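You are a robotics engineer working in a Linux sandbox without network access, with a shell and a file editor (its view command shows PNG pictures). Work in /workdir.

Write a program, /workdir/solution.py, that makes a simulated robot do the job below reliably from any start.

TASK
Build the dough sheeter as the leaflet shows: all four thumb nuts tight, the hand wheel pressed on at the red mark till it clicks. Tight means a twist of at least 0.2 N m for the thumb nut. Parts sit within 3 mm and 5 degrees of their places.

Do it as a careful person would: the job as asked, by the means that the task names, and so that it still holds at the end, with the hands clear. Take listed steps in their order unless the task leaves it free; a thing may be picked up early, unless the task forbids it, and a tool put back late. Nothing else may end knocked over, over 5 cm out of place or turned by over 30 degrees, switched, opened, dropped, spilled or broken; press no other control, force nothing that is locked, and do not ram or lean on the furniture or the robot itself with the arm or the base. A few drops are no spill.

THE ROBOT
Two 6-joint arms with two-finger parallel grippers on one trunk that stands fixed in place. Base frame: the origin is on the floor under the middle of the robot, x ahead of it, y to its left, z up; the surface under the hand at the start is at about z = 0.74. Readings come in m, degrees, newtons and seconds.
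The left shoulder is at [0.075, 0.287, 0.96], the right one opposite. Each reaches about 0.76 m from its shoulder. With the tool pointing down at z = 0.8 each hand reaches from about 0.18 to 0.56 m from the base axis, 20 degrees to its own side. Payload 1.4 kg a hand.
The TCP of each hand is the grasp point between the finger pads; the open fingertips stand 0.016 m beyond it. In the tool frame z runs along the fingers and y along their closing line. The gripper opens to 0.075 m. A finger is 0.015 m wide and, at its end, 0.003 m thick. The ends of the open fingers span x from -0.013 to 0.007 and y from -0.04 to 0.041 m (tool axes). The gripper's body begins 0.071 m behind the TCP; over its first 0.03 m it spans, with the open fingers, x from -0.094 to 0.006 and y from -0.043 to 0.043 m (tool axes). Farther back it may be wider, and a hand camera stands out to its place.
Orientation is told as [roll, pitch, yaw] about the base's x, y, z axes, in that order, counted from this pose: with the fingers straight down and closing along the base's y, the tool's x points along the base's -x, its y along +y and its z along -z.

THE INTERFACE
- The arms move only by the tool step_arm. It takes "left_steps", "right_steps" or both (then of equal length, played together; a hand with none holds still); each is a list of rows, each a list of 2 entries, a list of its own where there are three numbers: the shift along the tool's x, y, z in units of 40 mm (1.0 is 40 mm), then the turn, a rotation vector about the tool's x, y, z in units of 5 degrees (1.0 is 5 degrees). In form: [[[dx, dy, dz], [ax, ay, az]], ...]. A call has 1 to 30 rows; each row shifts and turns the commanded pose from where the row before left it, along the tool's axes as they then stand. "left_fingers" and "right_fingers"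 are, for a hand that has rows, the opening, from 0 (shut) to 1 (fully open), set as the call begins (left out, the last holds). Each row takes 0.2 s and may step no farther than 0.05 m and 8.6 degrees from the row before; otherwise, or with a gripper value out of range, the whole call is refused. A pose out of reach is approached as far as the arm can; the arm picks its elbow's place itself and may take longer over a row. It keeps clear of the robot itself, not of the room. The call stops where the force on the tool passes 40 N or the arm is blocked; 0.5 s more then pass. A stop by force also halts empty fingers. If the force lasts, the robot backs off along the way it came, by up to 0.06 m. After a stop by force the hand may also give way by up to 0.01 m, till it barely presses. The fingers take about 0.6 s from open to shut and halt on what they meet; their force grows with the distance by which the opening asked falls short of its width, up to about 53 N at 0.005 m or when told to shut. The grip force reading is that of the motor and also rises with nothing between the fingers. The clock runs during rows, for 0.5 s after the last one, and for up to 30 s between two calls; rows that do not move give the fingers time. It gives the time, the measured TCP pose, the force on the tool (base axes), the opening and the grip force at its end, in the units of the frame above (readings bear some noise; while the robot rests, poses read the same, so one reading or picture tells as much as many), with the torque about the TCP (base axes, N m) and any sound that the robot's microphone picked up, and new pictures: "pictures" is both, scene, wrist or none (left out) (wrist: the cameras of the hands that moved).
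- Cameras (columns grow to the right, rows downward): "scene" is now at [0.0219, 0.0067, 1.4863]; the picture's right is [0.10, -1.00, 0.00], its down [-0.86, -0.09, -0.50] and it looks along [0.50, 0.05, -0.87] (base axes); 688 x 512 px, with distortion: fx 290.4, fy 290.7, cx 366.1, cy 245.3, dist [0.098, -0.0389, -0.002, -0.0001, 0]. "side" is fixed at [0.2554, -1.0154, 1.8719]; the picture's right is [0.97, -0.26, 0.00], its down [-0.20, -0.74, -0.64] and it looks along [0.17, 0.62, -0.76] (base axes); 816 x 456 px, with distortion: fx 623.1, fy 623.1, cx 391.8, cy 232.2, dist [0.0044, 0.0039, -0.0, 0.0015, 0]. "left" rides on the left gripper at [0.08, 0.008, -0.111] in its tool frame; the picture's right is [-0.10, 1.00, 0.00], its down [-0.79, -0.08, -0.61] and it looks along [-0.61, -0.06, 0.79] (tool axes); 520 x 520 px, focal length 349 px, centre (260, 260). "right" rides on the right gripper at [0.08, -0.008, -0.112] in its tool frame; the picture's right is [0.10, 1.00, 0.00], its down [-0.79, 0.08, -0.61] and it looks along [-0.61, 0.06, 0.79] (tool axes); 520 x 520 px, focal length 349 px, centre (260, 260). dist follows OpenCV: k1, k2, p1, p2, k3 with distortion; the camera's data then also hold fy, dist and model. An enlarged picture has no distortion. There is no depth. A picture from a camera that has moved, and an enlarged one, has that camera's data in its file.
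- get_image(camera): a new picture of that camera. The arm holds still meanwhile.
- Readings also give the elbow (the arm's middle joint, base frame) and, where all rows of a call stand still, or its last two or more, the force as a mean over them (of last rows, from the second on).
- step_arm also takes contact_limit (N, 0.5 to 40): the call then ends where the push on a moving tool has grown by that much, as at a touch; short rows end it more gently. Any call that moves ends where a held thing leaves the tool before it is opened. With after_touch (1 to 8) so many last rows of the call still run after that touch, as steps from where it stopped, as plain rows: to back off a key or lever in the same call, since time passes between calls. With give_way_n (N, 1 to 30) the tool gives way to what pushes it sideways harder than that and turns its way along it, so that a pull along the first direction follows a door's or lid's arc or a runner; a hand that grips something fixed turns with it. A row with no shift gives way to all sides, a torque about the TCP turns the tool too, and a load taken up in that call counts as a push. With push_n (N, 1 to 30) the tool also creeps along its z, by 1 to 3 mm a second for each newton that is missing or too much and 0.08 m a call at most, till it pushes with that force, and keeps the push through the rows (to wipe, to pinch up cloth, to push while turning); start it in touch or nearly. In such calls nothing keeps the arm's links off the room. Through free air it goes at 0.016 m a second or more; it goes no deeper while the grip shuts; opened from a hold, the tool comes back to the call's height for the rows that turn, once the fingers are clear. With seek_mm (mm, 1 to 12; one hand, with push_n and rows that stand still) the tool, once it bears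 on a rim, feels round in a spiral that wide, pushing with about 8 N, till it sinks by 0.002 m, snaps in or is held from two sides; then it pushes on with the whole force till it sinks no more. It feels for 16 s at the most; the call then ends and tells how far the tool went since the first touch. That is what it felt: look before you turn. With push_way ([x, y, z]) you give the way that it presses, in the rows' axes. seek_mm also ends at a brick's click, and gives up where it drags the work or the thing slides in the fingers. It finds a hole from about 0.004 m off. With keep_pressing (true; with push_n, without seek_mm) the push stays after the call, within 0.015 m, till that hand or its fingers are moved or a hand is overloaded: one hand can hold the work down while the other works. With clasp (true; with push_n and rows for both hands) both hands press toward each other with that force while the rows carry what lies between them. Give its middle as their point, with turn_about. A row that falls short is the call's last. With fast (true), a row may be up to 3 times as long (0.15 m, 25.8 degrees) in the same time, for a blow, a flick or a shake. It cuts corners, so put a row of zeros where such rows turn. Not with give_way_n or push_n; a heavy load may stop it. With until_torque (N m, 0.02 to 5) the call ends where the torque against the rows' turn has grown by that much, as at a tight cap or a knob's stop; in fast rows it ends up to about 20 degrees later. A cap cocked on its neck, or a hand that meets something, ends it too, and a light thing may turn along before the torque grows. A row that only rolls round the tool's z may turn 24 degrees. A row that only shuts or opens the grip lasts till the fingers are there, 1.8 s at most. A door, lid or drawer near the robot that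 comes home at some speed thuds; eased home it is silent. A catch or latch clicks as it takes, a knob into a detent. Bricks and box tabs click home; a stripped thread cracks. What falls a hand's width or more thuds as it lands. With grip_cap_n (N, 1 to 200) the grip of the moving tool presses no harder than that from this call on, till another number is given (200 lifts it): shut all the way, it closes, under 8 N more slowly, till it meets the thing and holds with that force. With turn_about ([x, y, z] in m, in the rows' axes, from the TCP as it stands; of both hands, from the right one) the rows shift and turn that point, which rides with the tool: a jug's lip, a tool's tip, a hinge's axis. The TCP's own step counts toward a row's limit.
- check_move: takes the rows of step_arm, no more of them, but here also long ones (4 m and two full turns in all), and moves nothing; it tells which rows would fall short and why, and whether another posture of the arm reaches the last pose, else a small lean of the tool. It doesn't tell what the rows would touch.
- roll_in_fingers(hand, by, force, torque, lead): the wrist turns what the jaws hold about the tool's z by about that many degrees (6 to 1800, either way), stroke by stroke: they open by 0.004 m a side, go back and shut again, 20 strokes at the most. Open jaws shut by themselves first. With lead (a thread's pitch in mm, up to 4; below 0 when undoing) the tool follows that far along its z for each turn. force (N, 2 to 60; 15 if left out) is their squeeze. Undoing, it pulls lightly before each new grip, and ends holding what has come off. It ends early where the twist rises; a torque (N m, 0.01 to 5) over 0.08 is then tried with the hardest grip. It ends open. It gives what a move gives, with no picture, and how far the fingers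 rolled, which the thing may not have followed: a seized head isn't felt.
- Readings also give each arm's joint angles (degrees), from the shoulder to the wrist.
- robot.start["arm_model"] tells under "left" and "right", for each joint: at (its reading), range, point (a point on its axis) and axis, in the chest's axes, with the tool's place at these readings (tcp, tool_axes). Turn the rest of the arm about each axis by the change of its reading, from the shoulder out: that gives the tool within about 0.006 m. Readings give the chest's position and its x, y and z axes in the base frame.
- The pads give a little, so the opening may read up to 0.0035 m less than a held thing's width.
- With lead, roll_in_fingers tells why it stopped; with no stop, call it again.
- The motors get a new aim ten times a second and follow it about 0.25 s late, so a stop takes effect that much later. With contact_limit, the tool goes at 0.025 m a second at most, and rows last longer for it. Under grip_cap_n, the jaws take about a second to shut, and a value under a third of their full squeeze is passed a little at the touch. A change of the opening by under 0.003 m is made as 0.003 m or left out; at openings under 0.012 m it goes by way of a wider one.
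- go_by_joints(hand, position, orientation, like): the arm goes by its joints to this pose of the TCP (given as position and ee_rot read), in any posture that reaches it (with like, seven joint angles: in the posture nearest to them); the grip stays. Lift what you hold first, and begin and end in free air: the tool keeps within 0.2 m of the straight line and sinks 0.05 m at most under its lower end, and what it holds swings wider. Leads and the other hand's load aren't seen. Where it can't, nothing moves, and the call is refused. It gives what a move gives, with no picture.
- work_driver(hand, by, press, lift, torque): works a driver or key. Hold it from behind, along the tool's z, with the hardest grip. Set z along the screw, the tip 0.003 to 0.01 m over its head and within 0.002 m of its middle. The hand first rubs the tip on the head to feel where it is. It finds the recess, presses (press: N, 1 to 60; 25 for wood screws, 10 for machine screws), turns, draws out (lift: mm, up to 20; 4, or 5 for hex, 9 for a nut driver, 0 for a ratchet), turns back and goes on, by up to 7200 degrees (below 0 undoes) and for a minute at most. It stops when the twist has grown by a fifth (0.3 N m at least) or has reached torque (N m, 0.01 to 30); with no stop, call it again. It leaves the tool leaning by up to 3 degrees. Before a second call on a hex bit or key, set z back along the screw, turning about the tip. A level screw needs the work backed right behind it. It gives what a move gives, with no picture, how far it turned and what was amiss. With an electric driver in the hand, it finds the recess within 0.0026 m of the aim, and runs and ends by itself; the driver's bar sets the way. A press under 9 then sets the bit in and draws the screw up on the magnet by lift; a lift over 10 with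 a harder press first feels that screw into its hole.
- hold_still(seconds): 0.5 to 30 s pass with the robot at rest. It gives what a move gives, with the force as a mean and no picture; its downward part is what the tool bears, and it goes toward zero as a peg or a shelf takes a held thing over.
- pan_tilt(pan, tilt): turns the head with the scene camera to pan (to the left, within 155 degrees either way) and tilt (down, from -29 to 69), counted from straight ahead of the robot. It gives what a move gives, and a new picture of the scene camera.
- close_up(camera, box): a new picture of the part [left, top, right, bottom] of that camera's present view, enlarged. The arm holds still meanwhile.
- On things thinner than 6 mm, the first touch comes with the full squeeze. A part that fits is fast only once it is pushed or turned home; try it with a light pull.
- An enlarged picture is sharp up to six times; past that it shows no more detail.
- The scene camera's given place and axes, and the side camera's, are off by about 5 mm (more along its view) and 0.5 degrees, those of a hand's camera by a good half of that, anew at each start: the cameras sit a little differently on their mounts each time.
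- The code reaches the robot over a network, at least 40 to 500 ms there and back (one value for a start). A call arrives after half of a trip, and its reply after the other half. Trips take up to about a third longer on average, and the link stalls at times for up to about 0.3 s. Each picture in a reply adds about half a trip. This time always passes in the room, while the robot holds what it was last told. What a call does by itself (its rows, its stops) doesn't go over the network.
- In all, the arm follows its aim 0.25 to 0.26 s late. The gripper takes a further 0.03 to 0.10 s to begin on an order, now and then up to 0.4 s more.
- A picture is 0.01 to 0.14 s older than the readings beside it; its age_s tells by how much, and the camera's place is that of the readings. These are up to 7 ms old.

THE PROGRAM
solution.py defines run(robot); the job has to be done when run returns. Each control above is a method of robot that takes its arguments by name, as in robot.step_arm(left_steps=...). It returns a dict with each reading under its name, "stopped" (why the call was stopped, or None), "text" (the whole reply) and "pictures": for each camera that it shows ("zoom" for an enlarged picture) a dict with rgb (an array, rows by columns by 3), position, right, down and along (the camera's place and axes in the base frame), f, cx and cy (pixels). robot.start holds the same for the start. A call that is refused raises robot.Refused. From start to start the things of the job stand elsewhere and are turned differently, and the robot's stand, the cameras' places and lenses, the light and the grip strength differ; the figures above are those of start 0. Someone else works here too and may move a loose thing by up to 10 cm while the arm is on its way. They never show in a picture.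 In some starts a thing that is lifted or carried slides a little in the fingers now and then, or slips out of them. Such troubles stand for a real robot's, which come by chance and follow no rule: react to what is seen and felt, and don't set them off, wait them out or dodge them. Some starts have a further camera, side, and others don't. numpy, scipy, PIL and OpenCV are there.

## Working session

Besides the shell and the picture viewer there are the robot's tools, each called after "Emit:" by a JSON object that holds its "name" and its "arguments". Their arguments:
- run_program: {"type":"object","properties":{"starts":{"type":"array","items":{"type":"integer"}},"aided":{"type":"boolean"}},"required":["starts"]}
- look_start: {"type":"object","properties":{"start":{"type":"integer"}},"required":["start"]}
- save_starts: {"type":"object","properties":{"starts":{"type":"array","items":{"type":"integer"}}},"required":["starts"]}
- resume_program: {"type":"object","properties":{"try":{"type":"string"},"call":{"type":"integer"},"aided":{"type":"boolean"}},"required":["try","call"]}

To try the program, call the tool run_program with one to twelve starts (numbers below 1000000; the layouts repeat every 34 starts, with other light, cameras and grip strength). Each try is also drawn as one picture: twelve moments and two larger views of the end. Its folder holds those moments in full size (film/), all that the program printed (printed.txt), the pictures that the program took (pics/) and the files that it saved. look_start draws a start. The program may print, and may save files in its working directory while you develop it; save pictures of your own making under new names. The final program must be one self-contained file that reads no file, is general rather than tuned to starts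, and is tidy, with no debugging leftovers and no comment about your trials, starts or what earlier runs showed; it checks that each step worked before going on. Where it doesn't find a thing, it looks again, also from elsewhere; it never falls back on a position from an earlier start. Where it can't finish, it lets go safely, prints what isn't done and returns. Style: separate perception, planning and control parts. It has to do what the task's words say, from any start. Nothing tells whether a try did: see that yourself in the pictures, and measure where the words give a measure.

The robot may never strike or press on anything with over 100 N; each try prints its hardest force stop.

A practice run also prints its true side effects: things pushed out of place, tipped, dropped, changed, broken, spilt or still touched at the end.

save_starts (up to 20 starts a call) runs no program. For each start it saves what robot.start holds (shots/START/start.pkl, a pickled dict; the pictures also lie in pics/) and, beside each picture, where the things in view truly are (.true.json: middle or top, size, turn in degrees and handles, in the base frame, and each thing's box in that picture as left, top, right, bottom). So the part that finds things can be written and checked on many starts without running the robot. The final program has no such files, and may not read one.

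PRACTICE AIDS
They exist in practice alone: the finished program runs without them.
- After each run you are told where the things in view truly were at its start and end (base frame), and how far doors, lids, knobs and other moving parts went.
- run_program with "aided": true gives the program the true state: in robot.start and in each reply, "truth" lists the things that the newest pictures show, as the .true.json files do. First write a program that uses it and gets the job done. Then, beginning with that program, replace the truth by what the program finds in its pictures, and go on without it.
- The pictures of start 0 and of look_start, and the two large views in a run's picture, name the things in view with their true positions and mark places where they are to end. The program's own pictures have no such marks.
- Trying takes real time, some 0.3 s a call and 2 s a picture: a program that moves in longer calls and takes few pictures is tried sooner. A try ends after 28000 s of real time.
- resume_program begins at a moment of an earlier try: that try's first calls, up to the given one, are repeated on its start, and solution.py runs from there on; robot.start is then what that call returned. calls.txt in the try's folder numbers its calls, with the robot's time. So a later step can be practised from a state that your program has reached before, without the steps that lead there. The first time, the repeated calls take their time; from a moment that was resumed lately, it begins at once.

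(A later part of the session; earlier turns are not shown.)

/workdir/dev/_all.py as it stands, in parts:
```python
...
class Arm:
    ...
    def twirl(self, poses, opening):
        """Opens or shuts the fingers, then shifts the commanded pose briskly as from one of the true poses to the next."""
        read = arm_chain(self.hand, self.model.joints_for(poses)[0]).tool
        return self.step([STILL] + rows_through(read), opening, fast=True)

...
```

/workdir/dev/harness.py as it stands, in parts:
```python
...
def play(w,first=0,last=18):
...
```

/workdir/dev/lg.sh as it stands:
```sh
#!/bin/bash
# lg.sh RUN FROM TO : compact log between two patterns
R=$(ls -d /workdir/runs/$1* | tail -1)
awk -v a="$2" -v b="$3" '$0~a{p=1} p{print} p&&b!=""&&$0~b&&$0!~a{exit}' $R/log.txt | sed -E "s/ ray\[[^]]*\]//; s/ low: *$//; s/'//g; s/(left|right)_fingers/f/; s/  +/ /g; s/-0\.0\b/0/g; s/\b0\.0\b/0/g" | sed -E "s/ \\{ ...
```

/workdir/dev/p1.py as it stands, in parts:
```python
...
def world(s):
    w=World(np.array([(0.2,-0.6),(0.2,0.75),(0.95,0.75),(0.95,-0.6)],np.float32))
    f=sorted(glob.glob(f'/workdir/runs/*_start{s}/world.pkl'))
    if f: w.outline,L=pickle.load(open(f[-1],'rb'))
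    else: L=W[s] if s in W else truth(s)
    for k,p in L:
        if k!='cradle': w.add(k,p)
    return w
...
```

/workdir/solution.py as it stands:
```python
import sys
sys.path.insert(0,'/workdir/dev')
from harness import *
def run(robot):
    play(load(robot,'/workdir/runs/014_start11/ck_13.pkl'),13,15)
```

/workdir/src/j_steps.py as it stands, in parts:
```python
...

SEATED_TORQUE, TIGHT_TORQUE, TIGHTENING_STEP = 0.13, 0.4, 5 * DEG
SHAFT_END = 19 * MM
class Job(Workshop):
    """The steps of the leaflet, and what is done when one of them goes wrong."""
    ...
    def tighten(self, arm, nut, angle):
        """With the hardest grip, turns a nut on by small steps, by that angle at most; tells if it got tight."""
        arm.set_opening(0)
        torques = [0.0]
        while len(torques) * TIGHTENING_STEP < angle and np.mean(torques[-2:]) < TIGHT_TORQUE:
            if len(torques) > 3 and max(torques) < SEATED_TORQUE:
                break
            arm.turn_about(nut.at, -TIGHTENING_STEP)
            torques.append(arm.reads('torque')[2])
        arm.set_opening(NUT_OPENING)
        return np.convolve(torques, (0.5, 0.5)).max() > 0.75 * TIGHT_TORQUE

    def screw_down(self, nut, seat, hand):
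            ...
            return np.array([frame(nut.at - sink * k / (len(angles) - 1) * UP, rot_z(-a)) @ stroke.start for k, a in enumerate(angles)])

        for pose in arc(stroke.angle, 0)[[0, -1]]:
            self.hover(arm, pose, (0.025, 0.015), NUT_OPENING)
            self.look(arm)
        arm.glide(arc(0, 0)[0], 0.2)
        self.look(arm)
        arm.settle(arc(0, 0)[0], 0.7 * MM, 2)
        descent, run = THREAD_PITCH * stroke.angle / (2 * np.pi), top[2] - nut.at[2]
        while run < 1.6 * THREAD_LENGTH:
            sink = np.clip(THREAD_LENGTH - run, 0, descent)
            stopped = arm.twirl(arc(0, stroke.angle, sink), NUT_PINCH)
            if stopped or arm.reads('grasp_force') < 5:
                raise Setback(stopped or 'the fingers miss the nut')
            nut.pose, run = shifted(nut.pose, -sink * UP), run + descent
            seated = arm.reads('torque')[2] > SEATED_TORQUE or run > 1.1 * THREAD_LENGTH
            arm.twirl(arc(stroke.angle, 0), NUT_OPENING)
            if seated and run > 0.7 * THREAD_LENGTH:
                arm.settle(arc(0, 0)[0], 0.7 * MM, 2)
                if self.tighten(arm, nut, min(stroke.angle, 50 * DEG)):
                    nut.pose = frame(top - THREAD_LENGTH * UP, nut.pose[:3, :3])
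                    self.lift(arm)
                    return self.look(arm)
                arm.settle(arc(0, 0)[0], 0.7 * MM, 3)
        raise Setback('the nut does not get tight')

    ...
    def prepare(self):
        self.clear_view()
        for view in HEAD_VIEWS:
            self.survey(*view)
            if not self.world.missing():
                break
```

Emit:
{"name": "resume_program", "arguments": {"try": "014_start11", "call": 408, "aided": true}}

```text
start 11: the program ran to its end; ended at 942 s after 140 calls; force stops 0; side effects: none; picture: runs/025_start11/film.png
truly, at the start (base frame, m): sheeter base middle [0.398, 0.169, 0.804], turned -94.0 degrees; bearing block middle [0.357, -0.041, 0.758], turned -142.0 degrees; bearing block middle [0.273, -0.241, 0.758], turned -122.0 degrees; bearing block middle [0.333, -0.136, 0.758], turned -79.0 degrees; bearing block middle [0.275, -0.335, 0.758], turned 142.0 degrees; gap spacer middle [0.382, -0.228, 0.744], turned 96.0 degrees; clamp bar middle [0.528, -0.347, 0.748], turned 144.0 degrees; dough board middle [0.55, 0.235, 0.749], turned -90.0 degrees; gap spacer middle [0.434, -0.112, 0.744], turned -92.0 degrees; clamp bar middle [0.396, -0.338, 0.748], turned -21.0 degrees; dough board middle [0.55, 0.025, 0.749], turned -90.0 degrees; plain roller middle [0.383, 0.447, 0.766], turned -85.0 degrees; drive roller middle [0.404, 0.371, 0.766], turned -85.0 degrees; roller guard middle [0.451, 0.597, 0.754], turned -150.0 degrees; thumb nut middle [0.229, 0.336, 0.747], turned 165.0 degrees; thumb nut middle [0.265, 0.2, 0.747], turned -74.0 degrees
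truly, at the end (base frame, m): sheeter base middle [0.398, 0.169, 0.804], turned -94.0 degrees; bearing block middle [0.405, 0.274, 0.77], turned -95.0 degrees; bearing block middle [0.406, 0.274, 0.814], turned -94.0 degrees; bearing block middle [0.39, 0.065, 0.77], turned -94.0 degrees; bearing block middle [0.39, 0.064, 0.814], turned 86.0 degrees; gap spacer middle [0.389, 0.064, 0.792], turned 85.0 degrees; clamp bar middle [0.39, 0.064, 0.84], turned 86.0 degrees; dough board middle [0.454, 0.164, 0.801], turned 86.0 degrees; gap spacer middle [0.406, 0.274, 0.792], turned -94.0 degrees; clamp bar middle [0.406, 0.274, 0.84], turned -94.0 degrees; dough board middle [0.342, 0.173, 0.801], turned -94.0 degrees; plain roller middle [0.398, 0.168, 0.78], turned 176.0 degrees; drive roller middle [0.396, 0.154, 0.824], turned 176.0 degrees; roller guard middle [0.397, 0.168, 0.862], turned 86.0 degrees; thumb nut middle [0.434, 0.272, 0.859], turned 160.0 degrees; thumb nut middle [0.362, 0.067, 0.859], turned -16.0 degrees
ALL DONE
calls 548 real 542 s
```

```bash
cd /workdir; dev/lg.sh 025 "SCREW" "CHECKPOINT 14" 120 | grep -v "glide\|WORLD\|look" | awk 'NR>3' | sed 's/fast=True//' | cut -c1-110; dev/lg.sh 025 "CHECKPOINT 14" "" | grep -v "glide\|WORLD\|look" | tail -18 | sed 's/fast=True//' | cut -c1-110
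```

```text
 #431 690s(2) l n4 [433.5 269.8 905.2] [-1.2 -0.5 98.9] F [1 0 -0] T [0.01 0.03 -0.01] w36.2 g0 f=36.0 
 #433 692s(2) l n6 [432.6 271.4 879.3] [-1.2 -0.9 99.7] F [-0 -1 -0] T [0.02 0.01 0.02] w36.2 g0 
 #435 696s(13) l n11 [434.4 270.2 879.4] [1.3 1.1 -99.7] F [1 -1 4] T [-0.07 0.13 0.06] w26.1 g21  f=24.4 
 #436 700s(5) l n11 [432.1 272.1 877.4] [-0.7 -1.0 100.0] F [-1 1 -0] T [-0.03 -0.03 -0.01] w36.0 g0  f=36.0 
 #437 703s(14) l n11 [434.1 269.5 878.2] [1.3 0.7 -99.8] F [1 1 2] T [-0.09 0.15 0.04] w25.7 g15  f=24.4 
 #438 706s(4) l n11 [431.3 270.8 877.3] [-0.8 -1.0 99.7] F [1 -0 0] T [-0.03 0.01 -0.02] w35.6 g0  f=36.0 
 #439 709s(11) l n11 [434.0 270.5 877.9] [1.1 1.1 -99.7] F [-1 2 -1] T [-0.02 -0.09 0.03] w25.9 g20  f=24.4 
 #440 712s(4) l n11 [431.6 271.8 876.9] [-0.8 -1.0 99.9] F [-2 -0 -1] T [0.01 0.00 0.00] w35.8 g0  f=36.0 
 #441 715s(14) l n11 [434.1 270.1 877.5] [0.9 1.0 -99.5] F [-0 2 -0] T [-0.02 -0.14 0.01] w25.9 g20  f=24.4 
 #442 719s(4) l n11 [431.3 271.1 876.4] [-0.9 -1.0 99.9] F [-0 -0 -1] T [0.00 -0.01 0.00] w36.0 g0  f=36.0 
 #443 722s(12) l n11 [434.3 269.7 877.5] [1.3 1.0 -99.7] F [3 -1 2] T [-0.07 0.19 0.04] w25.7 g16  f=24.4 
 #444 725s(4) l n11 [431.3 271.3 875.5] [-1.0 -1.1 99.9] F [2 -0 -0] T [-0.02 0.02 0.00] w35.6 g0  f=36.0 
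 #445 728s(13) l n11 [434.3 270.9 876.6] [1.1 0.9 -99.6] F [2 -0 2] T [-0.02 -0.14 0.05] w25.9 g19  f=24.4 
 #446 731s(4) l n11 [432.2 271.3 875.5] [-0.9 -0.9 100.0] F [-2 -0 -1] T [-0.01 0.00 -0.02] w36.0 g0  f=36.0 
 #447 734s(12) l n11 [433.8 270.6 876.1] [1.0 1.2 -99.7] F [-1 -0 -0] T [-0.05 -0.14 0.07] w25.9 g15  f=24.4 
 #448 738s(5) l n11 [431.6 271.1 874.4] [-0.8 -0.9 99.8] F [3 -0 -1] T [0.02 -0.02 0.01] w35.8 g0  f=36.0 
 #449 741s(10) l n11 [434.3 270.5 874.9] [1.1 1.2 -99.3] F [1 0 1] T [-0.05 -0.06 0.06] w25.7 g15  f=24.4 
 #450 744s(4) l n11 [431.5 270.6 873.6] [-0.7 -1.0 100.0] F [0 -0 -0] T [-0.03 0.03 0.02] w35.8 g0  f=36.0 
 #451 747s(10) l n11 [434.4 270.4 874.3] [1.0 1.3 -99.4] F [1 0 1] T [-0.07 -0.17 0.02] w26.1 g19  f=24.4 
 #452 750s(4) l n11 [431.4 270.5 872.9] [-0.8 -0.9 99.8] F [2 -0 -1] T [-0.01 0.00 0.00] w36.2 g0  f=36.0 
 #453 753s(13) l n11 [433.8 270.9 872.9] [1.1 1.4 -99.7] F [-1 2 -0] T [0.05 -0.17 0.03] w25.7 g14  f=24.4 
 #454 757s(4) l n11 [431.1 270.2 872.1] [-1.0 -1.1 99.7] F [1 1 -0] T [0.00 -0.04 -0.03] w35.8 g0  f=36.0 
 #455 760s(12) l n11 [434.1 269.8 873.5] [1.5 1.1 -99.3] F [2 0 1] T [-0.03 0.04 0.06] w25.9 g20  f=24.4 
 #456 763s(4) l n11 [432.1 270.1 872.1] [-0.9 -0.9 100.0] F [1 0 -2] T [0.01 0.03 0.01] w35.8 g0  f=36.0 
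 #457 767s(9) l n11 [433.6 268.6 872.6] [1.3 0.9 -98.6] F [2 0 0] T [-0.05 0.07 0.13] w25.9 g20  f=24.4 
 #458 770s(3) l n11 [431.3 269.3 870.7] [-1.0 -1.1 99.9] F [1 0 -1] T [-0.03 0.03 -0.04] w36.0 g0  f=36.0 
 #459 773s(7) l n11 [433.6 268.4 872.6] [1.7 0.9 -98.6] F [1 -2 1] T [-0.01 0.00 0.27] w25.9 g22  f=24.4 
 #460 776s(4) l n11 [431.8 269.6 871.4] [-0.8 -0.9 99.9] F [-1 -1 0] T [0.01 -0.01 -0.01] w35.8 g0  f=36.0 
 #461 777s(1) l n1 [432.7 270.5 870.9] [-0.9 -0.9 100.0] F [-1 0 0] T [-0.01 0.03 0.00] w35.8 g0 
 #462 778s(1) l n1 [432.5 271.7 871.5] [-0.9 -0.6 99.5] F [-0 -0 1] T [0.04 -0.01 -0.01] w35.8 g0 
 #463 779s(2) l n1 [434.1 271.8 871.3] [-1.2 -0.6 99.6] F [1 -1 -1] T [0.04 -0.02 -0.02] w25.6 g55 f=0 
 #464 781s(4) l n3 [434.0 271.9 871.2] [-1.1 -0.6 95.8] F [-1 -0 1] T [-0.05 0.33 0.15] w25.4 g55 
 #465 782s(4) l n3 [433.9 271.5 871.1] [-1.3 -0.7 91.6] F [1 0 -0] T [-0.10 0.35 0.26] w25.0 g55 
 #466 783s(4) l n3 [434.0 271.7 871.2] [-1.0 -0.8 87.7] F [-0 -1 0] T [0.05 0.39 0.32] w25.0 g55 
 #467 785s(4) l n3 [434.1 271.5 871.0] [-0.8 -0.9 82.9] F [0 2 2] T [-0.09 0.14 0.51] w25.0 g55 
 #468 786s(2) l n1 [432.9 271.4 871.4] [-0.9 -0.9 79.9] F [-1 -0 0] T [-0.03 -0.03 0.04] w36.2 g0 f=36.0 
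 #469 788s(2) l n7 [433.2 272.0 919.6] [-0.7 -0.9 79.5] F [0 -0 -0] T [-0.02 0.00 0.01] w36.2 g0 
CHECKPOINT 14 call 470
 #530 916s(4) l n11 [358.9 62.5 869.1] [-0.9 -0.5 69.2] F [0 -1 0] T [-0.03 0.00 -0.04] w35.6 g0  f=36.0 
 #531 917s(1) l n1 [360.2 63.1 872.2] [-1.0 -0.5 69.7] F [-0 -0 -1] T [-0.03 -0.01 -0.02] w35.6 g0 
 #532 918s(3) l n1 [360.9 62.2 872.0] [-1.4 -0.3 69.7] F [3 -2 0] T [0.15 0.21 -0.04] w25.7 g55 f=0 
 #533 919s(4) l n3 [361.1 62.5 872.0] [-1.4 -0.4 66.5] F [-1 0 0] T [-0.04 0.03 0.15] w25.7 g55 
 #534 921s(5) l n3 [361.3 62.9 872.0] [-1.2 -0.5 61.7] F [-2 0 0] T [-0.12 -0.07 0.24] w25.7 g55 
 #535 922s(5) l n3 [361.0 62.5 872.0] [-1.0 -0.6 56.8] F [-1 -1 -1] T [-0.03 0.03 0.25] w25.7 g55 
 #536 923s(4) l n3 [360.9 62.5 872.0] [-0.7 -0.6 52.2] F [-1 0 -0] T [-0.10 -0.09 0.33] w25.7 g55 
 #537 925s(5) l n3 [360.4 62.2 872.0] [-0.4 -0.6 47.8] F [-1 -1 -0] T [0.13 0.16 0.38] w25.7 g55 
 #538 926s(5) l n3 [360.6 62.6 872.0] [-0.6 -1.0 42.6] F [-0 0 -1] T [0.14 0.15 0.32] w25.7 g55 
 #539 927s(5) l n3 [361.2 63.0 871.9] [-0.5 -1.0 36.8] F [-0 0 0] T [0.03 0.02 0.17] w25.6 g55 
 #540 929s(5) l n3 [361.6 63.0 872.0] [-0.4 -1.3 32.0] F [-1 1 0] T [-0.06 0.03 0.25] w25.0 g55 
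 #541 930s(5) l n3 [361.5 62.7 872.1] [-0.4 -1.5 28.0] F [-0 0 0] T [0.12 0.12 0.38] w25.0 g55 
 #542 931s(3) l n1 [361.6 62.7 873.2] [-0.7 -1.2 25.5] F [-1 0 -0] T [0.01 -0.04 0.00] w36.2 g0 f=36.0 
 #543 933s(2) l n7 [360.8 63.1 921.8] [-0.6 -1.2 25.1] F [0 -0 0] T [-0.01 -0.02 0.02] w36.2 g0 
CHECKPOINT 15 call 544
WITHDRAW
 #545 936s(2) l n7 [361.8 63.1 973.1] [-0.8 -1.3 25.1] F [-1 1 -0] T [-0.01 -0.04 0.00] w36.2 g0 
 #546 941s(5) l n21 [71.1 501.1 1003.8] [0.5 -1.2 86.7] F [1 1 -0] T [-0.01 -0.02 0.00] w36.2 g0 
```

```bash
cd /workdir; python - <<'E'
p='src/j_steps.py'; s=open(p).read()
s=s.replace("""by that angle at most; tells if it got tight.""","""by that angle at most; gives the twist that it took.""")
s=s.replace("return np.convolve(torques, (0.5, 0.5)).max() > 0.75 * TIGHT_TORQUE","return np.convolve(torques, (0.5, 0.5)).max()")
s=s.replace("""                if self.tighten(arm, nut, min(stroke.angle, 50 * DEG)):
""","""                twists.append(self.tighten(arm, nut, min(stroke.angle, 50 * DEG)))
                if twists[-1] > 0.85 * TIGHT_TORQUE or sum(twist > LEAST_TORQUE for twist in twists) > 1:
""")
s=s.replace("""        descent, run = THREAD_PITCH * stroke.angle / (2 * np.pi), top[2] - nut.at[2]
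""","""        descent, run, twists = THREAD_PITCH * stroke.angle / (2 * np.pi), top[2] - nut.at[2], []
""")
s=s.replace("SEATED_TORQUE, TIGHT_TORQUE, TIGHTENING_STEP = 0.13, 0.4, 5 * DEG","SEATED_TORQUE, LEAST_TORQUE, TIGHT_TORQUE, TIGHTENING_STEP = 0.13, 0.25, 0.4, 5 * DEG")
open(p,'w').write(s)
E
cat > dev/main_noscrew.py <<'E'
import sys
sys.path.insert(0,'/workdir/dev')
from harness import *
def run(robot):
    Job.screw_down=lambda *a: None
    w=Job(robot); w.prepare()
    pickle.dump((w.world.outline,[(p.kind,p.pose) for p in w.world.parts]),open('world.pkl','wb'))
    play(w)
E
cp dev/main_noscrew.py solution.py
```

```text
(no output)
```

Emit:
{"name": "run_program", "arguments": {"starts": [12,1,2], "aided": true}}

```text
start 12: the program ran to its end; ended at 550 s after 347 calls; force stops 1, the hardest at 42 N; side effects: none; picture: runs/026_start12/film.png
truly, at the start (base frame, m): sheeter base middle [0.44, 0.113, 0.804], turned -81.0 degrees; bearing block middle [0.282, 0.014, 0.758], turned -3.0 degrees; bearing block middle [0.302, -0.1, 0.758], turned -4.0 degrees; bearing block middle [0.287, -0.303, 0.758], turned 13.0 degrees; bearing block middle [0.387, -0.234, 0.758], turned -88.0 degrees; gap spacer middle [0.403, -0.101, 0.744], turned -83.0 degrees; clamp bar middle [0.37, -0.314, 0.748], turned -54.0 degrees; dough board middle [0.593, 0.223, 0.749], turned -90.0 degrees; gap spacer middle [0.381, -0.168, 0.744], turned -113.0 degrees; clamp bar middle [0.5, -0.295, 0.748], turned 83.0 degrees; dough board middle [0.6, 0.025, 0.749], turned -90.0 degrees; plain roller middle [0.468, 0.447, 0.766], turned -88.0 degrees; drive roller middle [0.486, 0.37, 0.766], turned -88.0 degrees; roller guard middle [0.567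, 0.597, 0.754], turned 9.0 degrees; thumb nut middle [0.278, 0.351, 0.747], turned 107.0 degrees; thumb nut middle [0.287, 0.264, 0.747], turned 62.0 degrees
truly, at the end (base frame, m): sheeter base middle [0.452, 0.06, 0.804], turned -92.0 degrees; bearing block middle [0.456, 0.165, 0.77], turned 88.0 degrees; bearing block middle [0.448, -0.045, 0.77], turned 88.0 degrees; bearing block middle [0.287, -0.303, 0.758], turned 13.0 degrees; bearing block middle [0.387, -0.234, 0.758], turned -88.0 degrees; gap spacer middle [0.455, 0.165, 0.792], turned -92.0 degrees; clamp bar middle [0.37, -0.314, 0.748], turned -54.0 degrees; dough board middle [0.508, 0.058, 0.801], turned -92.0 degrees; gap spacer middle [0.447, -0.045, 0.792], turned -92.0 degrees; clamp bar middle [0.5, -0.295, 0.748], turned 83.0 degrees; dough board middle [0.396, 0.062, 0.801], turned -92.0 degrees; plain roller middle [0.453, 0.061, 0.78], turned 178.0 degrees; drive roller middle [0.486, 0.371, 0.766], turned -88.0 degrees; roller guard middle [0.567, 0.597, 0.754], turned 9.0 degrees; thumb nut middle [0.278, 0.351, 0.747], turned 107.0 degrees; thumb nut middle [0.287, 0.264, 0.747], turned 62.0 degrees
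lower bearing block at the red mark: the part slipped out of the fingers
stuck gap spacer at the red mark [ 63.3612  14.749  -59.6047]
gap spacer at the red mark: a pose is out of reach
gap spacer at the red mark: the part is not where it was
gap spacer at the red mark: the part is not to be seen
gap spacer at the red mark: the part is not to be seen
gap spacer at the red mark: the part is not to be seen
gap spacer at the red mark: the part is not to be seen
FAILED 6 gap spacer at the red mark
calls 347 real 769 s

start 1: the program ran to its end; ended at 628 s after 465 calls; force stops 0; side effects: none; picture: runs/026_start1/film.png
truly, at the start (base frame, m): sheeter base middle [0.45, 0.12, 0.804], turned -90.0 degrees; bearing block middle [0.31, -0.035, 0.758], turned -28.0 degrees; bearing block middle [0.428, -0.349, 0.758], turned 9.0 degrees; bearing block middle [0.348, -0.217, 0.758], turned 101.0 degrees; bearing block middle [0.484, -0.049, 0.758], turned -85.0 degrees; gap spacer middle [0.479, -0.109, 0.744], turned -71.0 degrees; clamp bar middle [0.463, -0.195, 0.748], turned -64.0 degrees; dough board middle [0.604, 0.2, 0.749], turned -98.0 degrees; gap spacer middle [0.526, -0.323, 0.744], turned -53.0 degrees; clamp bar middle [0.354, -0.342, 0.748], turned 61.0 degrees; dough board middle [0.602, -0.063, 0.749], turned -86.0 degrees; plain roller middle [0.475, 0.441, 0.766], turned -88.0 degrees; drive roller middle [0.492, 0.364, 0.766], turned -88.0 degrees; roller guard middle [0.498, 0.59, 0.754], turned 156.0 degrees; thumb nut middle [0.328, 0.288, 0.747], turned -71.0 degrees; thumb nut middle [0.32, 0.095, 0.747], turned 163.0 degrees
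truly, at the end (base frame, m): sheeter base middle [0.45, 0.12, 0.804], turned -90.0 degrees; bearing block middle [0.35, 0.049, 0.766], turned 5.0 degrees; bearing block middle [0.45, 0.225, 0.814], turned -90.0 degrees; bearing block middle [0.45, 0.015, 0.77], turned 90.0 degrees; bearing block middle [0.45, 0.225, 0.77], turned -90.0 degrees; gap spacer middle [0.45, 0.225, 0.792], turned -90.0 degrees; clamp bar middle [0.463, -0.195, 0.748], turned -64.0 degrees; dough board middle [0.505, 0.119, 0.801], turned 90.0 degrees; gap spacer middle [0.45, 0.015, 0.792], turned -90.0 degrees; clamp bar middle [0.354, -0.342, 0.748], turned 61.0 degrees; dough board middle [0.393, 0.121, 0.801], turned -90.0 degrees; plain roller middle [0.475, 0.441, 0.766], turned -88.0 degrees; drive roller middle [0.45, 0.105, 0.78], turned -180.0 degrees; roller guard middle [0.498, 0.59, 0.754], turned 156.0 degrees; thumb nut middle [0.328, 0.288, 0.747], turned -71.0 degrees; thumb nut middle [0.32, 0.095, 0.747], turned 163.0 degrees
lower bearing block away from the red mark: the part slipped out of the fingers
lower bearing block away from the red mark: the part is not where it was
plain roller: the part is not to be seen
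stuck far dough board [-0.0441 -0.6173 -1.0275]
upper bearing block away from the red mark: the part slipped out of the fingers
upper bearing block at the red mark: the part is not to be seen
upper bearing block at the red mark: the part is not to be seen
upper bearing block at the red mark: the part is not to be seen
upper bearing block at the red mark: the part is not to be seen
upper bearing block at the red mark: the part is not to be seen
upper bearing block at the red mark: the part is not where it was
FAILED 8 upper bearing block at the red mark
calls 465 real 943 s

start 2: the program ran to its end; ended at 521 s after 280 calls; force stops 0; side effects: none; picture: runs/026_start2/film.png
truly, at the start (base frame, m): sheeter base middle [0.45, 0.22, 0.804], turned -90.0 degrees; bearing block middle [0.51, -0.25, 0.758], turned -121.0 degrees; bearing block middle [0.312, 0.003, 0.758], turned 152.0 degrees; bearing block middle [0.428, -0.325, 0.758], turned -170.0 degrees; bearing block middle [0.3, -0.097, 0.758], turned -28.0 degrees; gap spacer middle [0.731, -0.036, 0.744], turned -169.0 degrees; clamp bar middle [0.411, 0.05, 0.748], turned -97.0 degrees; dough board middle [0.61, 0.23, 0.749], turned 82.0 degrees; gap spacer middle [0.433, -0.052, 0.744], turned -30.0 degrees; clamp bar middle [0.387, -0.161, 0.748], turned -2.0 degrees; dough board middle [0.57, 0.02, 0.749], turned -173.0 degrees; plain roller middle [0.452, 0.493, 0.766], turned -88.0 degrees; drive roller middle [0.47, 0.415, 0.766], turned -88.0 degrees; roller guard middle [0.506, 0.622, 0.754], turned -178.0 degrees; thumb nut middle [0.308, 0.354, 0.747], turned 72.0 degrees; thumb nut middle [0.292, 0.278, 0.747], turned -129.0 degrees
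truly, at the end (base frame, m): sheeter base middle [0.45, 0.22, 0.804], turned -90.0 degrees; bearing block middle [0.51, -0.25, 0.758], turned -121.0 degrees; bearing block middle [0.451, 0.325, 0.77], turned -90.0 degrees; bearing block middle [0.428, -0.325, 0.758], turned -170.0 degrees; bearing block middle [0.451, 0.115, 0.77], turned 90.0 degrees; gap spacer middle [0.794, -0.09, 0.744], turned -160.0 degrees; clamp bar middle [0.411, 0.05, 0.748], turned -97.0 degrees; dough board middle [0.395, 0.221, 0.801], turned 90.0 degrees; gap spacer middle [0.45, 0.325, 0.792], turned -90.0 degrees; clamp bar middle [0.387, -0.161, 0.748], turned -2.0 degrees; dough board middle [0.506, 0.221, 0.801], turned 90.0 degrees; plain roller middle [0.45, 0.222, 0.78], turned -180.0 degrees; drive roller middle [0.47, 0.416, 0.766], turned -88.0 degrees; roller guard middle [0.506, 0.622, 0.754], turned -178.0 degrees; thumb nut middle [0.308, 0.354, 0.747], turned 72.0 degrees; thumb nut middle [0.292, 0.278, 0.747], turned -129.0 degrees
gap spacer at the red mark: the part is not where it was
gap spacer at the red mark: no hand gets at the part
gap spacer at the red mark: no hand gets at the part
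gap spacer at the red mark: no hand gets at the part
gap spacer at the red mark: no hand gets at the part
gap spacer at the red mark: no hand gets at the part
FAILED 6 gap spacer at the red mark
calls 280 real 683 s
```

```bash
cd /workdir; for d in runs/026*; do ls -l --time-style=full-iso $d/ck_0.pkl $d/log.txt | awk '{print $7,$9}' | cut -c1-8,19- | tr '\n' ' '; echo; done; for s in 12 1 2; do echo == $s; grep -n "SETBACK\|thud\|WORLD\|DRAG" runs/026_start$s/log.txt | cut -c1-210 | awk '!/SETBACK in complete/' | head -14; done
```

```text
09:58:23 runs/026_start1/ck_0.pkl 10:14:04 runs/026_start1/log.txt 
09:58:25 runs/026_start12/ck_0.pkl 10:11:09 runs/026_start12/log.txt 
09:58:29 runs/026_start2/ck_0.pkl 10:09:46 runs/026_start2/log.txt 
== 12
4:WORLD missing {} [('lea', 'l', '[656 135 745]'), ('bas', 'l', '[438 117 740]'), ('gua', 'l', '[566 601 740]'), ('dri', 'l', '[470 374 766]'), ('pla', 'l', '[467 452 766]'), ('boa', 'l', '[591 228 740]'), ('bo
67:SETBACK in take the part slipped out of the fingers
74:WORLD missing {} [('lea', 'l', '[656 135 745]'), ('bas', 'l', '[438 117 740]'), ('gua', 'l', '[566 601 740]'), ('dri', 'l', '[470 374 766]'), ('pla', 'l', '[467 452 766]'), ('boa', 'l', '[591 228 740]'), ('b
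423:SETBACK in lower_onto a pose is out of reach
441:WORLD missing {} [('lea', 'l', '[656 135 745]'), ('bas', 'l', '[438 117 740]'), ('gua', 'l', '[566 601 740]'), ('dri', 'l', '[470 374 766]'), ('whe', 'l', '[574 -135 740]'), ('blo', 'l', '[285 -298 740]'), 
445:SETBACK in take the part is not where it was
453:WORLD missing {'spacer': 1} [('lea', 'l', '[656 135 745]'), ('bas', 'l', '[438 117 740]'), ('gua', 'l', '[566 601 740]'), ('dri', 'l', '[470 374 766]'), ('whe', 'l', '[574 -135 740]'), ('blo', 'l', '[285 -2
456:WORLD missing {'spacer': 1} [('lea', 'l', '[656 135 745]'), ('bas', 'l', '[438 117 740]'), ('gua', 'l', '[566 601 740]'), ('dri', 'l', '[470 374 766]'), ('whe', 'l', '[574 -135 740]'), ('blo', 'l', '[285 -2
459:WORLD missing {'spacer': 1} [('lea', 'l', '[656 135 745]'), ('bas', 'l', '[438 117 740]'), ('gua', 'l', '[566 601 740]'), ('dri', 'l', '[470 374 766]'), ('whe', 'l', '[574 -135 740]'), ('blo', 'l', '[286 -2
462:WORLD missing {'spacer': 1} [('lea', 'l', '[656 135 745]'), ('bas', 'l', '[438 117 740]'), ('gua', 'l', '[566 601 740]'), ('dri', 'l', '[470 374 766]'), ('whe', 'l', '[574 -135 740]'), ('blo', 'l', '[286 -2
== 1
4:WORLD missing {} [('lea', 'l', '[708 208 733]'), ('bas', 'l', '[462 117 740]'), ('gua', 'l', '[508 587 740]'), ('dri', 'l', '[489 360 766]'), ('pla', 'l', '[486 438 766]'), ('boa', 'l', '[616 197 740]'), ('bo
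31:SETBACK in lower_onto the part slipped out of the fingers
37:WORLD missing {} [('lea', 'l', '[708 208 733]'), ('bas', 'l', '[462 117 740]'), ('gua', 'l', '[508 587 740]'), ('dri', 'l', '[489 360 766]'), ('pla', 'l', '[486 438 766]'), ('boa', 'l', '[616 197 740]'), ('b
41:SETBACK in take the part is not where it was
47:WORLD missing {'drive': 1, 'plain': 1, 'block': 1} [('lea', 'l', '[708 208 733]'), ('bas', 'l', '[462 117 740]'), ('gua', 'l', '[508 587 740]'), ('dri', 'l', '[489 360 766]'), ('pla', 'l', '[486 438 766]'), 
162:WORLD missing {'block': 1} [('lea', 'l', '[708 208 733]'), ('bas', 'l', '[462 117 740]'), ('gua', 'l', '[508 587 740]'), ('dri', 'l', '[486 438 766]'), ('pla', 'l', '[519 361 766]'), ('boa', 'l', '[616 197 
535:SETBACK in take the part slipped out of the fingers
541:WORLD missing {'block': 1} [('lea', 'l', '[708 208 733]'), ('bas', 'l', '[462 117 740]'), ('gua', 'l', '[508 587 740]'), ('dri', 'l', '[486 438 766]'), ('whe', 'l', '[651 -225 740]'), ('blo', 'l', '[359 45 
595:WORLD missing {'block': 1} [('lea', 'l', '[708 208 733]'), ('bas', 'l', '[462 117 740]'), ('gua', 'l', '[508 587 740]'), ('dri', 'l', '[486 438 766]'), ('whe', 'l', '[651 -225 740]'), ('blo', 'l', '[359 45 
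598:WORLD missing {'drive': 1, 'block': 1} [('lea', 'l', '[708 208 733]'), ('bas', 'l', '[462 117 740]'), ('gua', 'l', '[509 588 740]'), ('dri', 'l', '[486 438 766]'), ('whe', 'l', '[651 -225 740]'), ('blo', 'l
601:WORLD missing {'drive': 1, 'block': 1} [('lea', 'l', '[708 208 733]'), ('bas', 'l', '[462 117 740]'), ('gua', 'l', '[509 588 740]'), ('dri', 'l', '[486 438 766]'), ('whe', 'l', '[651 -225 740]'), ('blo', 'l
604:WORLD missing {'drive': 1, 'block': 1} [('lea', 'l', '[708 208 733]'), ('bas', 'l', '[462 117 740]'), ('gua', 'l', '[508 596 740]'), ('dri', 'l', '[486 438 766]'), ('whe', 'l', '[652 -217 740]'), ('blo', 'l
607:WORLD missing {} [('lea', 'l', '[708 208 733]'), ('bas', 'l', '[462 117 740]'), ('gua', 'l', '[508 596 740]'), ('dri', 'l', '[486 446 766]'), ('whe', 'l', '[652 -217 740]'), ('blo', 'l', '[359 53 740]'), ('
611:SETBACK in take the part is not where it was
== 2
4:WORLD missing {} [('lea', 'l', '[718 262 745]'), ('bas', 'l', '[450 218 740]'), ('gua', 'l', '[505 620 740]'), ('dri', 'l', '[455 413 766]'), ('pla', 'l', '[451 491 766]'), ('boa', 'l', '[610 229 740]'), ('bo
317:DRAG spacer[732 -37 740] pull left cost2.8 8N way[-89 45 0] z[0.68 -0.34 -0.64]
323:DRAG spacer[744 -46 740] pull right cost7.3 8N way[-56 -21 0] z[0.72 0.27 -0.64]
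338:DRAG spacer[737 -45 740] pull left cost3.5 8N way[-89 45 0] z[0.68 -0.35 -0.64]
344:SETBACK in drag the part is not where it was
351:WORLD missing {} [('lea', 'l', '[718 262 745]'), ('bas', 'l', '[450 218 740]'), ('gua', 'l', '[505 620 740]'), ('dri', 'l', '[455 413 766]'), ('whe', 'l', '[583 -109 740]'), ('blo', 'l', '[875 84 740]'), ('
354:WORLD missing {} [('lea', 'l', '[718 262 745]'), ('bas', 'l', '[450 218 740]'), ('gua', 'l', '[505 620 740]'), ('dri', 'l', '[455 413 766]'), ('whe', 'l', '[583 -109 740]'), ('blo', 'l', '[875 84 740]'), ('
357:WORLD missing {} [('lea', 'l', '[718 262 745]'), ('bas', 'l', '[450 218 740]'), ('gua', 'l', '[505 620 740]'), ('dri', 'l', '[455 413 766]'), ('whe', 'l', '[583 -109 740]'), ('blo', 'l', '[875 84 740]'), ('
360:WORLD missing {} [('lea', 'l', '[718 262 745]'), ('bas', 'l', '[450 218 740]'), ('gua', 'l', '[505 620 740]'), ('dri', 'l', '[455 413 766]'), ('whe', 'l', '[583 -109 740]'), ('blo', 'l', '[875 84 740]'), ('
363:WORLD missing {} [('lea', 'l', '[718 262 745]'), ('bas', 'l', '[450 218 740]'), ('gua', 'l', '[505 620 740]'), ('dri', 'l', '[455 413 766]'), ('whe', 'l', '[583 -109 740]'), ('blo', 'l', '[875 84 740]'), ('
```

View /workdir/runs/026_start12/film.png

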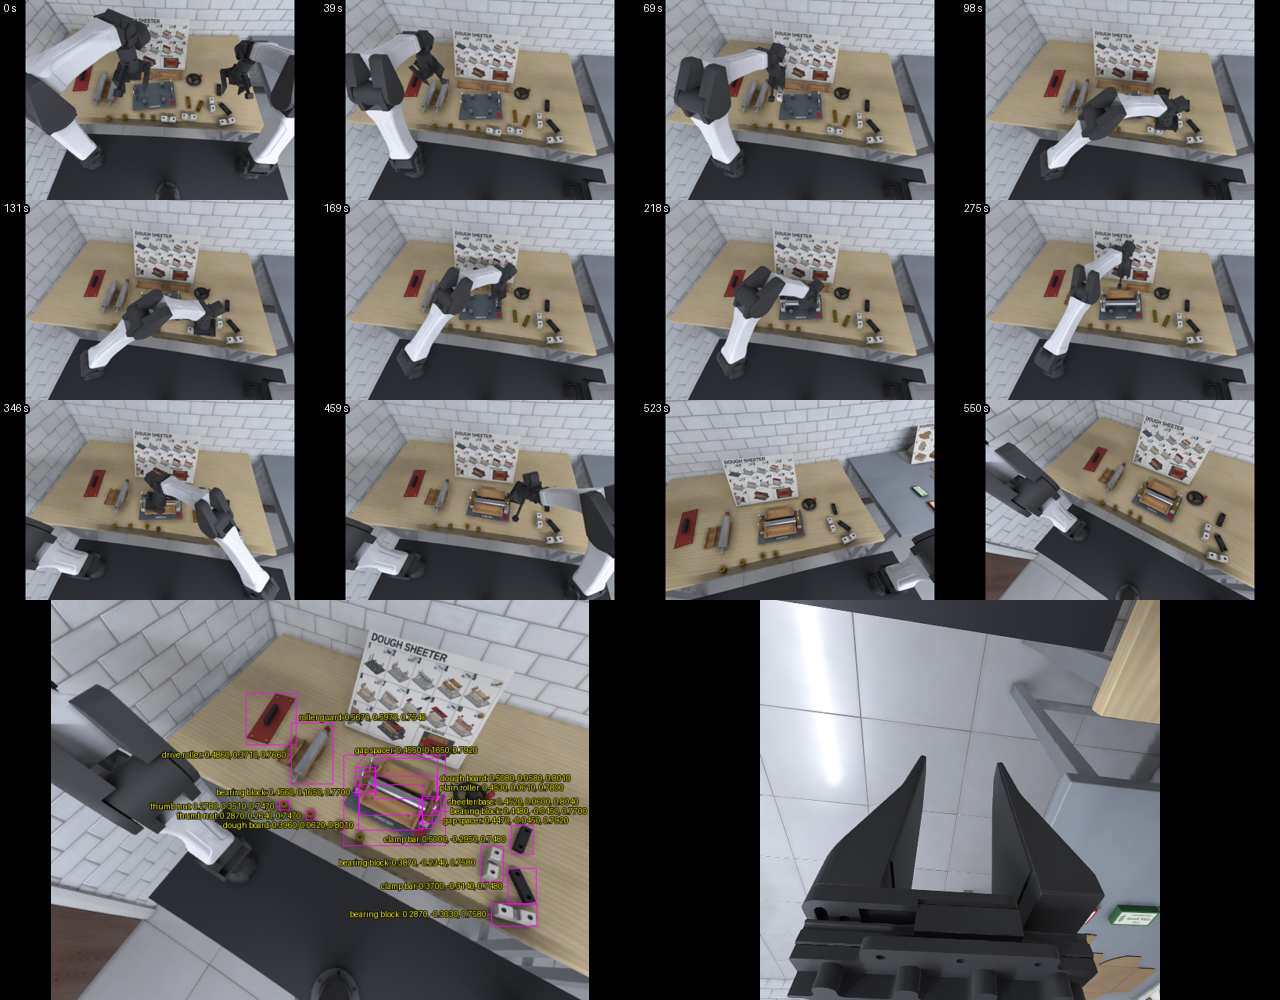

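```bash
cd /workdir; sed -i 's/ls -d \/workdir\/runs\/$1\*/ls -d \/workdir\/runs\/$1* -d/' dev/lg.sh; sed -n '55,72p;385,440p' runs/026_start12/log.txt | sed -E "s/ ray\[[^]]*\]//; s/ low: *$//; s/'//g; s/  +/ /g; s/-0\.0\b/0/g; s/\b0\.0\b/0/g" | cut -c1-170
```

```text
 look13 l ok1 tool[-0.7 0.5 -0.8][0.2 0.1 0] focus0.91[-0.2 0.2 0][0 0 -0.2] EST-TRUE[-2.2 4.7 0]
 #44 91s(2) l n7 [298.2 -126.8 799.4] [1.1 -21.7 -95.6] F [0 -0 1] T [0.02 -0.04 0.00] w37.7 g0 
 glide [-0.7 -0.9 -55.7][-0.4 0.4 -0.5] left [-0.9 0.6 0.2][0.2 0.1 -0.1]
 look14 l ok1 tool[-0.5 -0.3 0.3][0 0 -0.1] focus0.83[0.3 0.2 0][0 0 0.2] EST-TRUE[-1.9 4.9 0]
 #46 93s(1) l n5 [297.6 -124.9 783.5] [1.1 -21.6 -95.6] F [-0 0 1] T [-0.01 -0.02 0.03] w37.7 g0 
 glide [0 1.1 -16.1][0.2 0.1 0.1] left [0.4 -0.9 -0.3][0.1 0.1 0.1]
 #47 94s(1) l n1 [298.2 -126.1 782.2] [0.7 -21.7 -95.4] F [-1 2 0] T [0.02 -0.02 0.02] w37.7 g0 
 glide [0.4 -0.9 -0.3][0.1 0.1 0.1] left [-0.2 0.3 1.0][0.1 -0.3 0]
 #48 95s(1) l n1 [297.7 -127.0 782.8] [0.8 -21.4 -95.6] F [2 -3 -0] T [0.02 0.02 0.01] w37.7 g0 
 glide [-0.2 0.3 1.0][0.1 -0.3 0] left [0.3 1.1 0.4][-0.2 -0.2 0.2]
 #49 97s(2) l n1 [297.7 -125.9 781.8] [0.7 -21.3 -95.4] F [0 1 0] T [0.00 0.00 0.02] w23.7 g58 f=0 
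 #50 98s(2) l n7 [297.0 -125.7 821.9] [0.6 -21.2 -95.5] F [1 0 -0] T [-0.04 0.02 -0.04] w0.0 g44 stopped in row 6 (left hand): the held thing left the tool; the commanded
SETBACK in take the part slipped out of the fingers
WITHDRAW
 #51 101s(2) l n7 [297.4 -125.3 870.9] [0.7 -21.3 -95.5] F [1 -3 0] T [0.01 0.00 0.01] w0.0 g44 
 glide [0 0 50.0][0 0 0] left [0.1 0.1 0.9][0.1 0.1 0]
 #52 108s(7) l n30 [110.7 515.4 999.9] [-0.8 -2.4 74.5] F [1 2 1] T [-0.03 0.02 0.00] w0.0 g44 
 #53 109s(3) l n3 [70.9 499.9 1004.2] [-0.1 -1.1 86.8] F [1 -1 -1] T [-0.01 -0.05 0.00] w0.0 g44 
 #262 415s(2) l n1 [422.2 213.6 825.2] [-1.3 -19.7 7.8] F [-1 0 0] T [0.01 0.01 0.02] w30.9 g0 f=31.4 
 #263 418s(1) l n7 [421.9 213.7 872.8] [-1.3 -19.6 7.7] F [-0 1 -1] T [-0.04 -0.01 0.02] w30.9 g0 
 glide [0 0 50.0][0 0 0] left [0.6 -0.1 2.4][0 -0.1 0.1]
 look72 l ok1 tool[0.1 -0.2 -0.2][0 0 0] EST-TRUE[-1.9 4.6 0]
CHECKPOINT 6 call 264
COMPLETE gap spacer at the red mark
 #265 423s(4) l n18 [69.2 497.1 1002.6] [0.1 -0.9 87.3] F [0 -2 -1] T [0.03 0.04 -0.03] w30.9 g0 
TAKE right spacer[379 -163 740] cost1.3 drop17 final1 grasp[2 -0 19][-0.31 0.00 -0.95]
 #266 427s(3) r n19 [377.5 -170.2 826.5] [0.4 -16.1 -22.3] F [-0 -1 -1] T [0.03 0.01 -0.02] w38.0 g0 f=38.0 
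 look73 r ok1 tool[0.2 -0.4 0.2][0.1 0.1 -0.1] focus0.94[-0.3 0.4 0][0 0 -0.1] EST-TRUE[-2.0 4.9 0]
 #268 430s(1) r n7 [378.9 -168.4 773.8] [0.3 -16.7 -22.2] F [-0 -0 0] T [0.01 0.03 -0.01] w38.0 g0 
 glide [0.4 2.0 -53.5][-0.2 -0.5 -0.2] left [-1.1 0.3 -0.3][0.1 0.1 -0.2]
 look74 r ok1 tool[0.3 -0.3 0.3][0.1 0 0] focus0.89[-0.1 0.1 0][0 0 0.3] EST-TRUE[-2.1 5.0 0]
 #270 433s(1) r n5 [377.8 -167.0 758.0] [0.4 -16.7 -22.1] F [-0 -0 2] T [-0.01 -0.03 -0.02] w38.0 g0 
 glide [-1.5 0.7 -16.5][0 0 0.1] left [-0.5 -0.6 -0.5][-0.1 0.1 0]
 #271 434s(1) r n1 [376.9 -167.4 756.8] [0 -16.8 -22.4] F [0 0 0] T [0.01 0.00 0.00] w38.0 g0 
 glide [-0.5 -0.6 -0.5][-0.1 0.1 0] left [0.4 -0.2 0.7][0.3 0 0.4]
 #272 435s(1) r n1 [377.1 -168.8 757.0] [0 -16.8 -22.4] F [-0 1 0] T [0.01 -0.03 0.00] w38.0 g0 
 glide [0.4 -0.2 0.7][0.3 0 0.4] left [0.2 1.2 0.5][0.3 0 0.4]
 #273 436s(1) r n1 [377.0 -169.4 756.4] [0.2 -16.7 -22.1] F [-1 1 0] T [-0.06 -0.05 -0.02] w22.9 g58 f=0 
 #274 438s(4) r n7 [376.4 -169.8 805.9] [0 -16.5 -22.0] F [-0 -1 -2] T [0.04 -0.01 -0.01] w22.9 g58 
 glide [0 0 50.0][0 0 0] left [0.7 0.2 0][0.1 -0.3 0]
 look75 r ok1 tool[-0.4 0.4 -0.3][0 0.1 0.1] grip0.86[-1.3 0 0.3][0.1 0.1 0] EST-TRUE[-1.8 5.0 0.9]
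LOWER_ONTO right gap spacer at the red mark cost1.3 drop17 final1 grasp[2 -0 19][-0.31 0.00 -0.95]
 #276 442s(5) r n13 [453.5 4.5 896.7] [0.9 -17.3 8.8] F [1 -0 -1] T [-0.04 0.03 -0.04] w22.9 g58 
 look76 r ok1 tool[0.2 -0.1 -0.1][0.1 0 0.2] grip0.83[-0.3 0 0.8][0.2 -0.7 0] EST-TRUE[-0.6 4.0 -0.7]
 #278 444s(1) r n1 [452.8 6.1 890.3] [1.0 -16.3 8.8] F [-2 -2 -2] T [-0.01 -0.01 0.03] w22.9 g57 
 glide [-0.6 1.0 -6.3][0 1.0 -0.1] left [0.1 -0.5 0.2][0.1 0 -0.1]
 look77 r ok1 tool[0.3 -0.4 -0.1][0 0 0] grip0.78[-0.2 0 0.2][0 -0.1 0] EST-TRUE[-1.1 4.1 -1.5] tilt1
 #280 446s(2) r n5 [451.1 6.3 875.3] [0.9 -16.1 8.8] F [0 1 -0] T [0.01 -0.02 0.00] w22.9 g58 contact_limit=15 
 glide [-0.4 -0.2 -14.5][0.1 0.1 -0.1] left [1.3 -0.3 0.5][0.2 -0.1 0]
 look78 r ok1 tool[0.2 -0.6 -0.2][0 0.1 -0.1] grip0.82[-0.1 0 0.3][0 0 0] EST-TRUE[-1.4 4.7 -1.0] tilt1
 #282 450s(4) r n8 [453.3 6.3 841.9] [1.3 -16.3 8.6] F [-3 -3 -1] T [0.00 0.00 0.03] w22.9 g58 contact_limit=15 
 glide [0.8 0.2 -33.0][0.3 -0.1 0] left [-1.6 0.4 0.4][-0.2 0 0.1]
 look79 r ok1 tool[-0.4 0.7 0][0 0 0.1] grip0.83[-0.1 0 0.1][0 0 0.1] EST-TRUE[-0.2 4.3 -1.4] tilt1
 #284 452s(3) r n5 [451.8 7.6 826.8] [1.2 -16.2 8.8] F [-0 -0 0] T [-0.01 0.00 0.00] w22.9 g58 contact_limit=15 
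 glide [-1.3 -0.3 -17.9][-0.2 0 0.2] left [0.2 -1.5 -2.7][-0.1 -0.1 0]
 look80 r ok1 tool[0.7 -0.7 0.4][0 0 -0.1] grip0.71[0 0 0][0 -0.1 0] EST-TRUE[-1.0 4.9 -1.1] tilt1
SETBACK in lower_onto a pose is out of reach
WITHDRAW
 #286 455s(3) r n7 [452.5 7.1 873.4] [1.2 -16.2 8.7] F [-0 -0 -2] T [-0.01 -0.01 -0.03] w22.9 g58 
 glide [0 0 50.0][0 0 0] left [-0.4 0.2 3.3][0 0 0.1]
PUT_DOWN right 
 #287 458s(7) r n11 [438.5 -64.5 844.8] [32.8 -19.8 -24.1] F [1 26 19] T [-0.17 -0.33 0.92] w25.2 g58 
 look81 r ok0 tool[0 0 0][0 0 0] grip0.35[0 0 0][0 0 0] EST-TRUE[-3.2 -7.9 -17.4] tilt19 low: spa0.35 bas0.10 pla0.05 boa0.18 boa0.00 blo0.11
 #289 465s(10) r n18 [441.1 -50.4 837.0] [38.3 -19.5 -22.9] F [-7 -7 14] T [-0.01 -0.26 0.31] w23.9 g58 stopped in row 18 (right hand): the force on the tool passed its l
 glide [-62.5 -102.8 -82.1][-26.7 15.5 -8.4] left [-65.1 -116.9 -74.1][-31.8 16.9 -11.3]
 look82 r ok0 tool[0 0 0][0 0 0] grip0.23[0 0 0][0 0 0] EST-TRUE[-0.6 7.6 -6.6] tilt9 low: spa0.23 bas0.09 pla0.14 boa0.31 boa0.13 blo0.12
 #291 474s(22) r n30 [439.0 -59.1 831.1] [35.2 -19.8 -24.6] F [4 15 14] T [0.32 -0.01 0.81] w23.4 g58 {stops so far: 1, the hardest at 42 N}
 #292 479s(10) r n26 [440.2 -49.1 834.8] [39.5 -16.8 -25.5] F [-5 -7 8] T [0.68 -0.57 0.38] w21.3 g58 stopped in row 22 (right hand): the arm was blocked (hand on somethi
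 glide [-65.1 -116.9 -80.1][-31.8 16.9 -11.3] left [-64.2 -118.2 -77.8][-33.8 15.9 -8.3]
 #293 480s(2) r n1 [438.6 -61.4 822.4] [34.9 -17.1 -27.1] F [-1 1 -0] T [0.02 0.02 0.00] w37.2 g0 f=36.8 {stops so far: 2, the hardest at 42 N}
 #294 482s(2) r n7 [436.9 -62.2 868.7] [34.2 -16.8 -27.0] F [-0 -0 -1] T [-0.03 -0.01 -0.01] w37.2 g0 {stops so far: 2, the hardest at 42 N}
 glide [0 0 50.0][0 0 0] left [1.8 0.5 3.3][0.5 -0.6 0.1]
 #295 488s(3) r n23 [71.5 -498.1 1003.0] [0.1 -1.1 -87.0] F [1 -2 -1] T [-0.05 0.02 -0.02] w37.2 g0 {stops so far: 2, the hardest at 42 N}
SURVEY 
```

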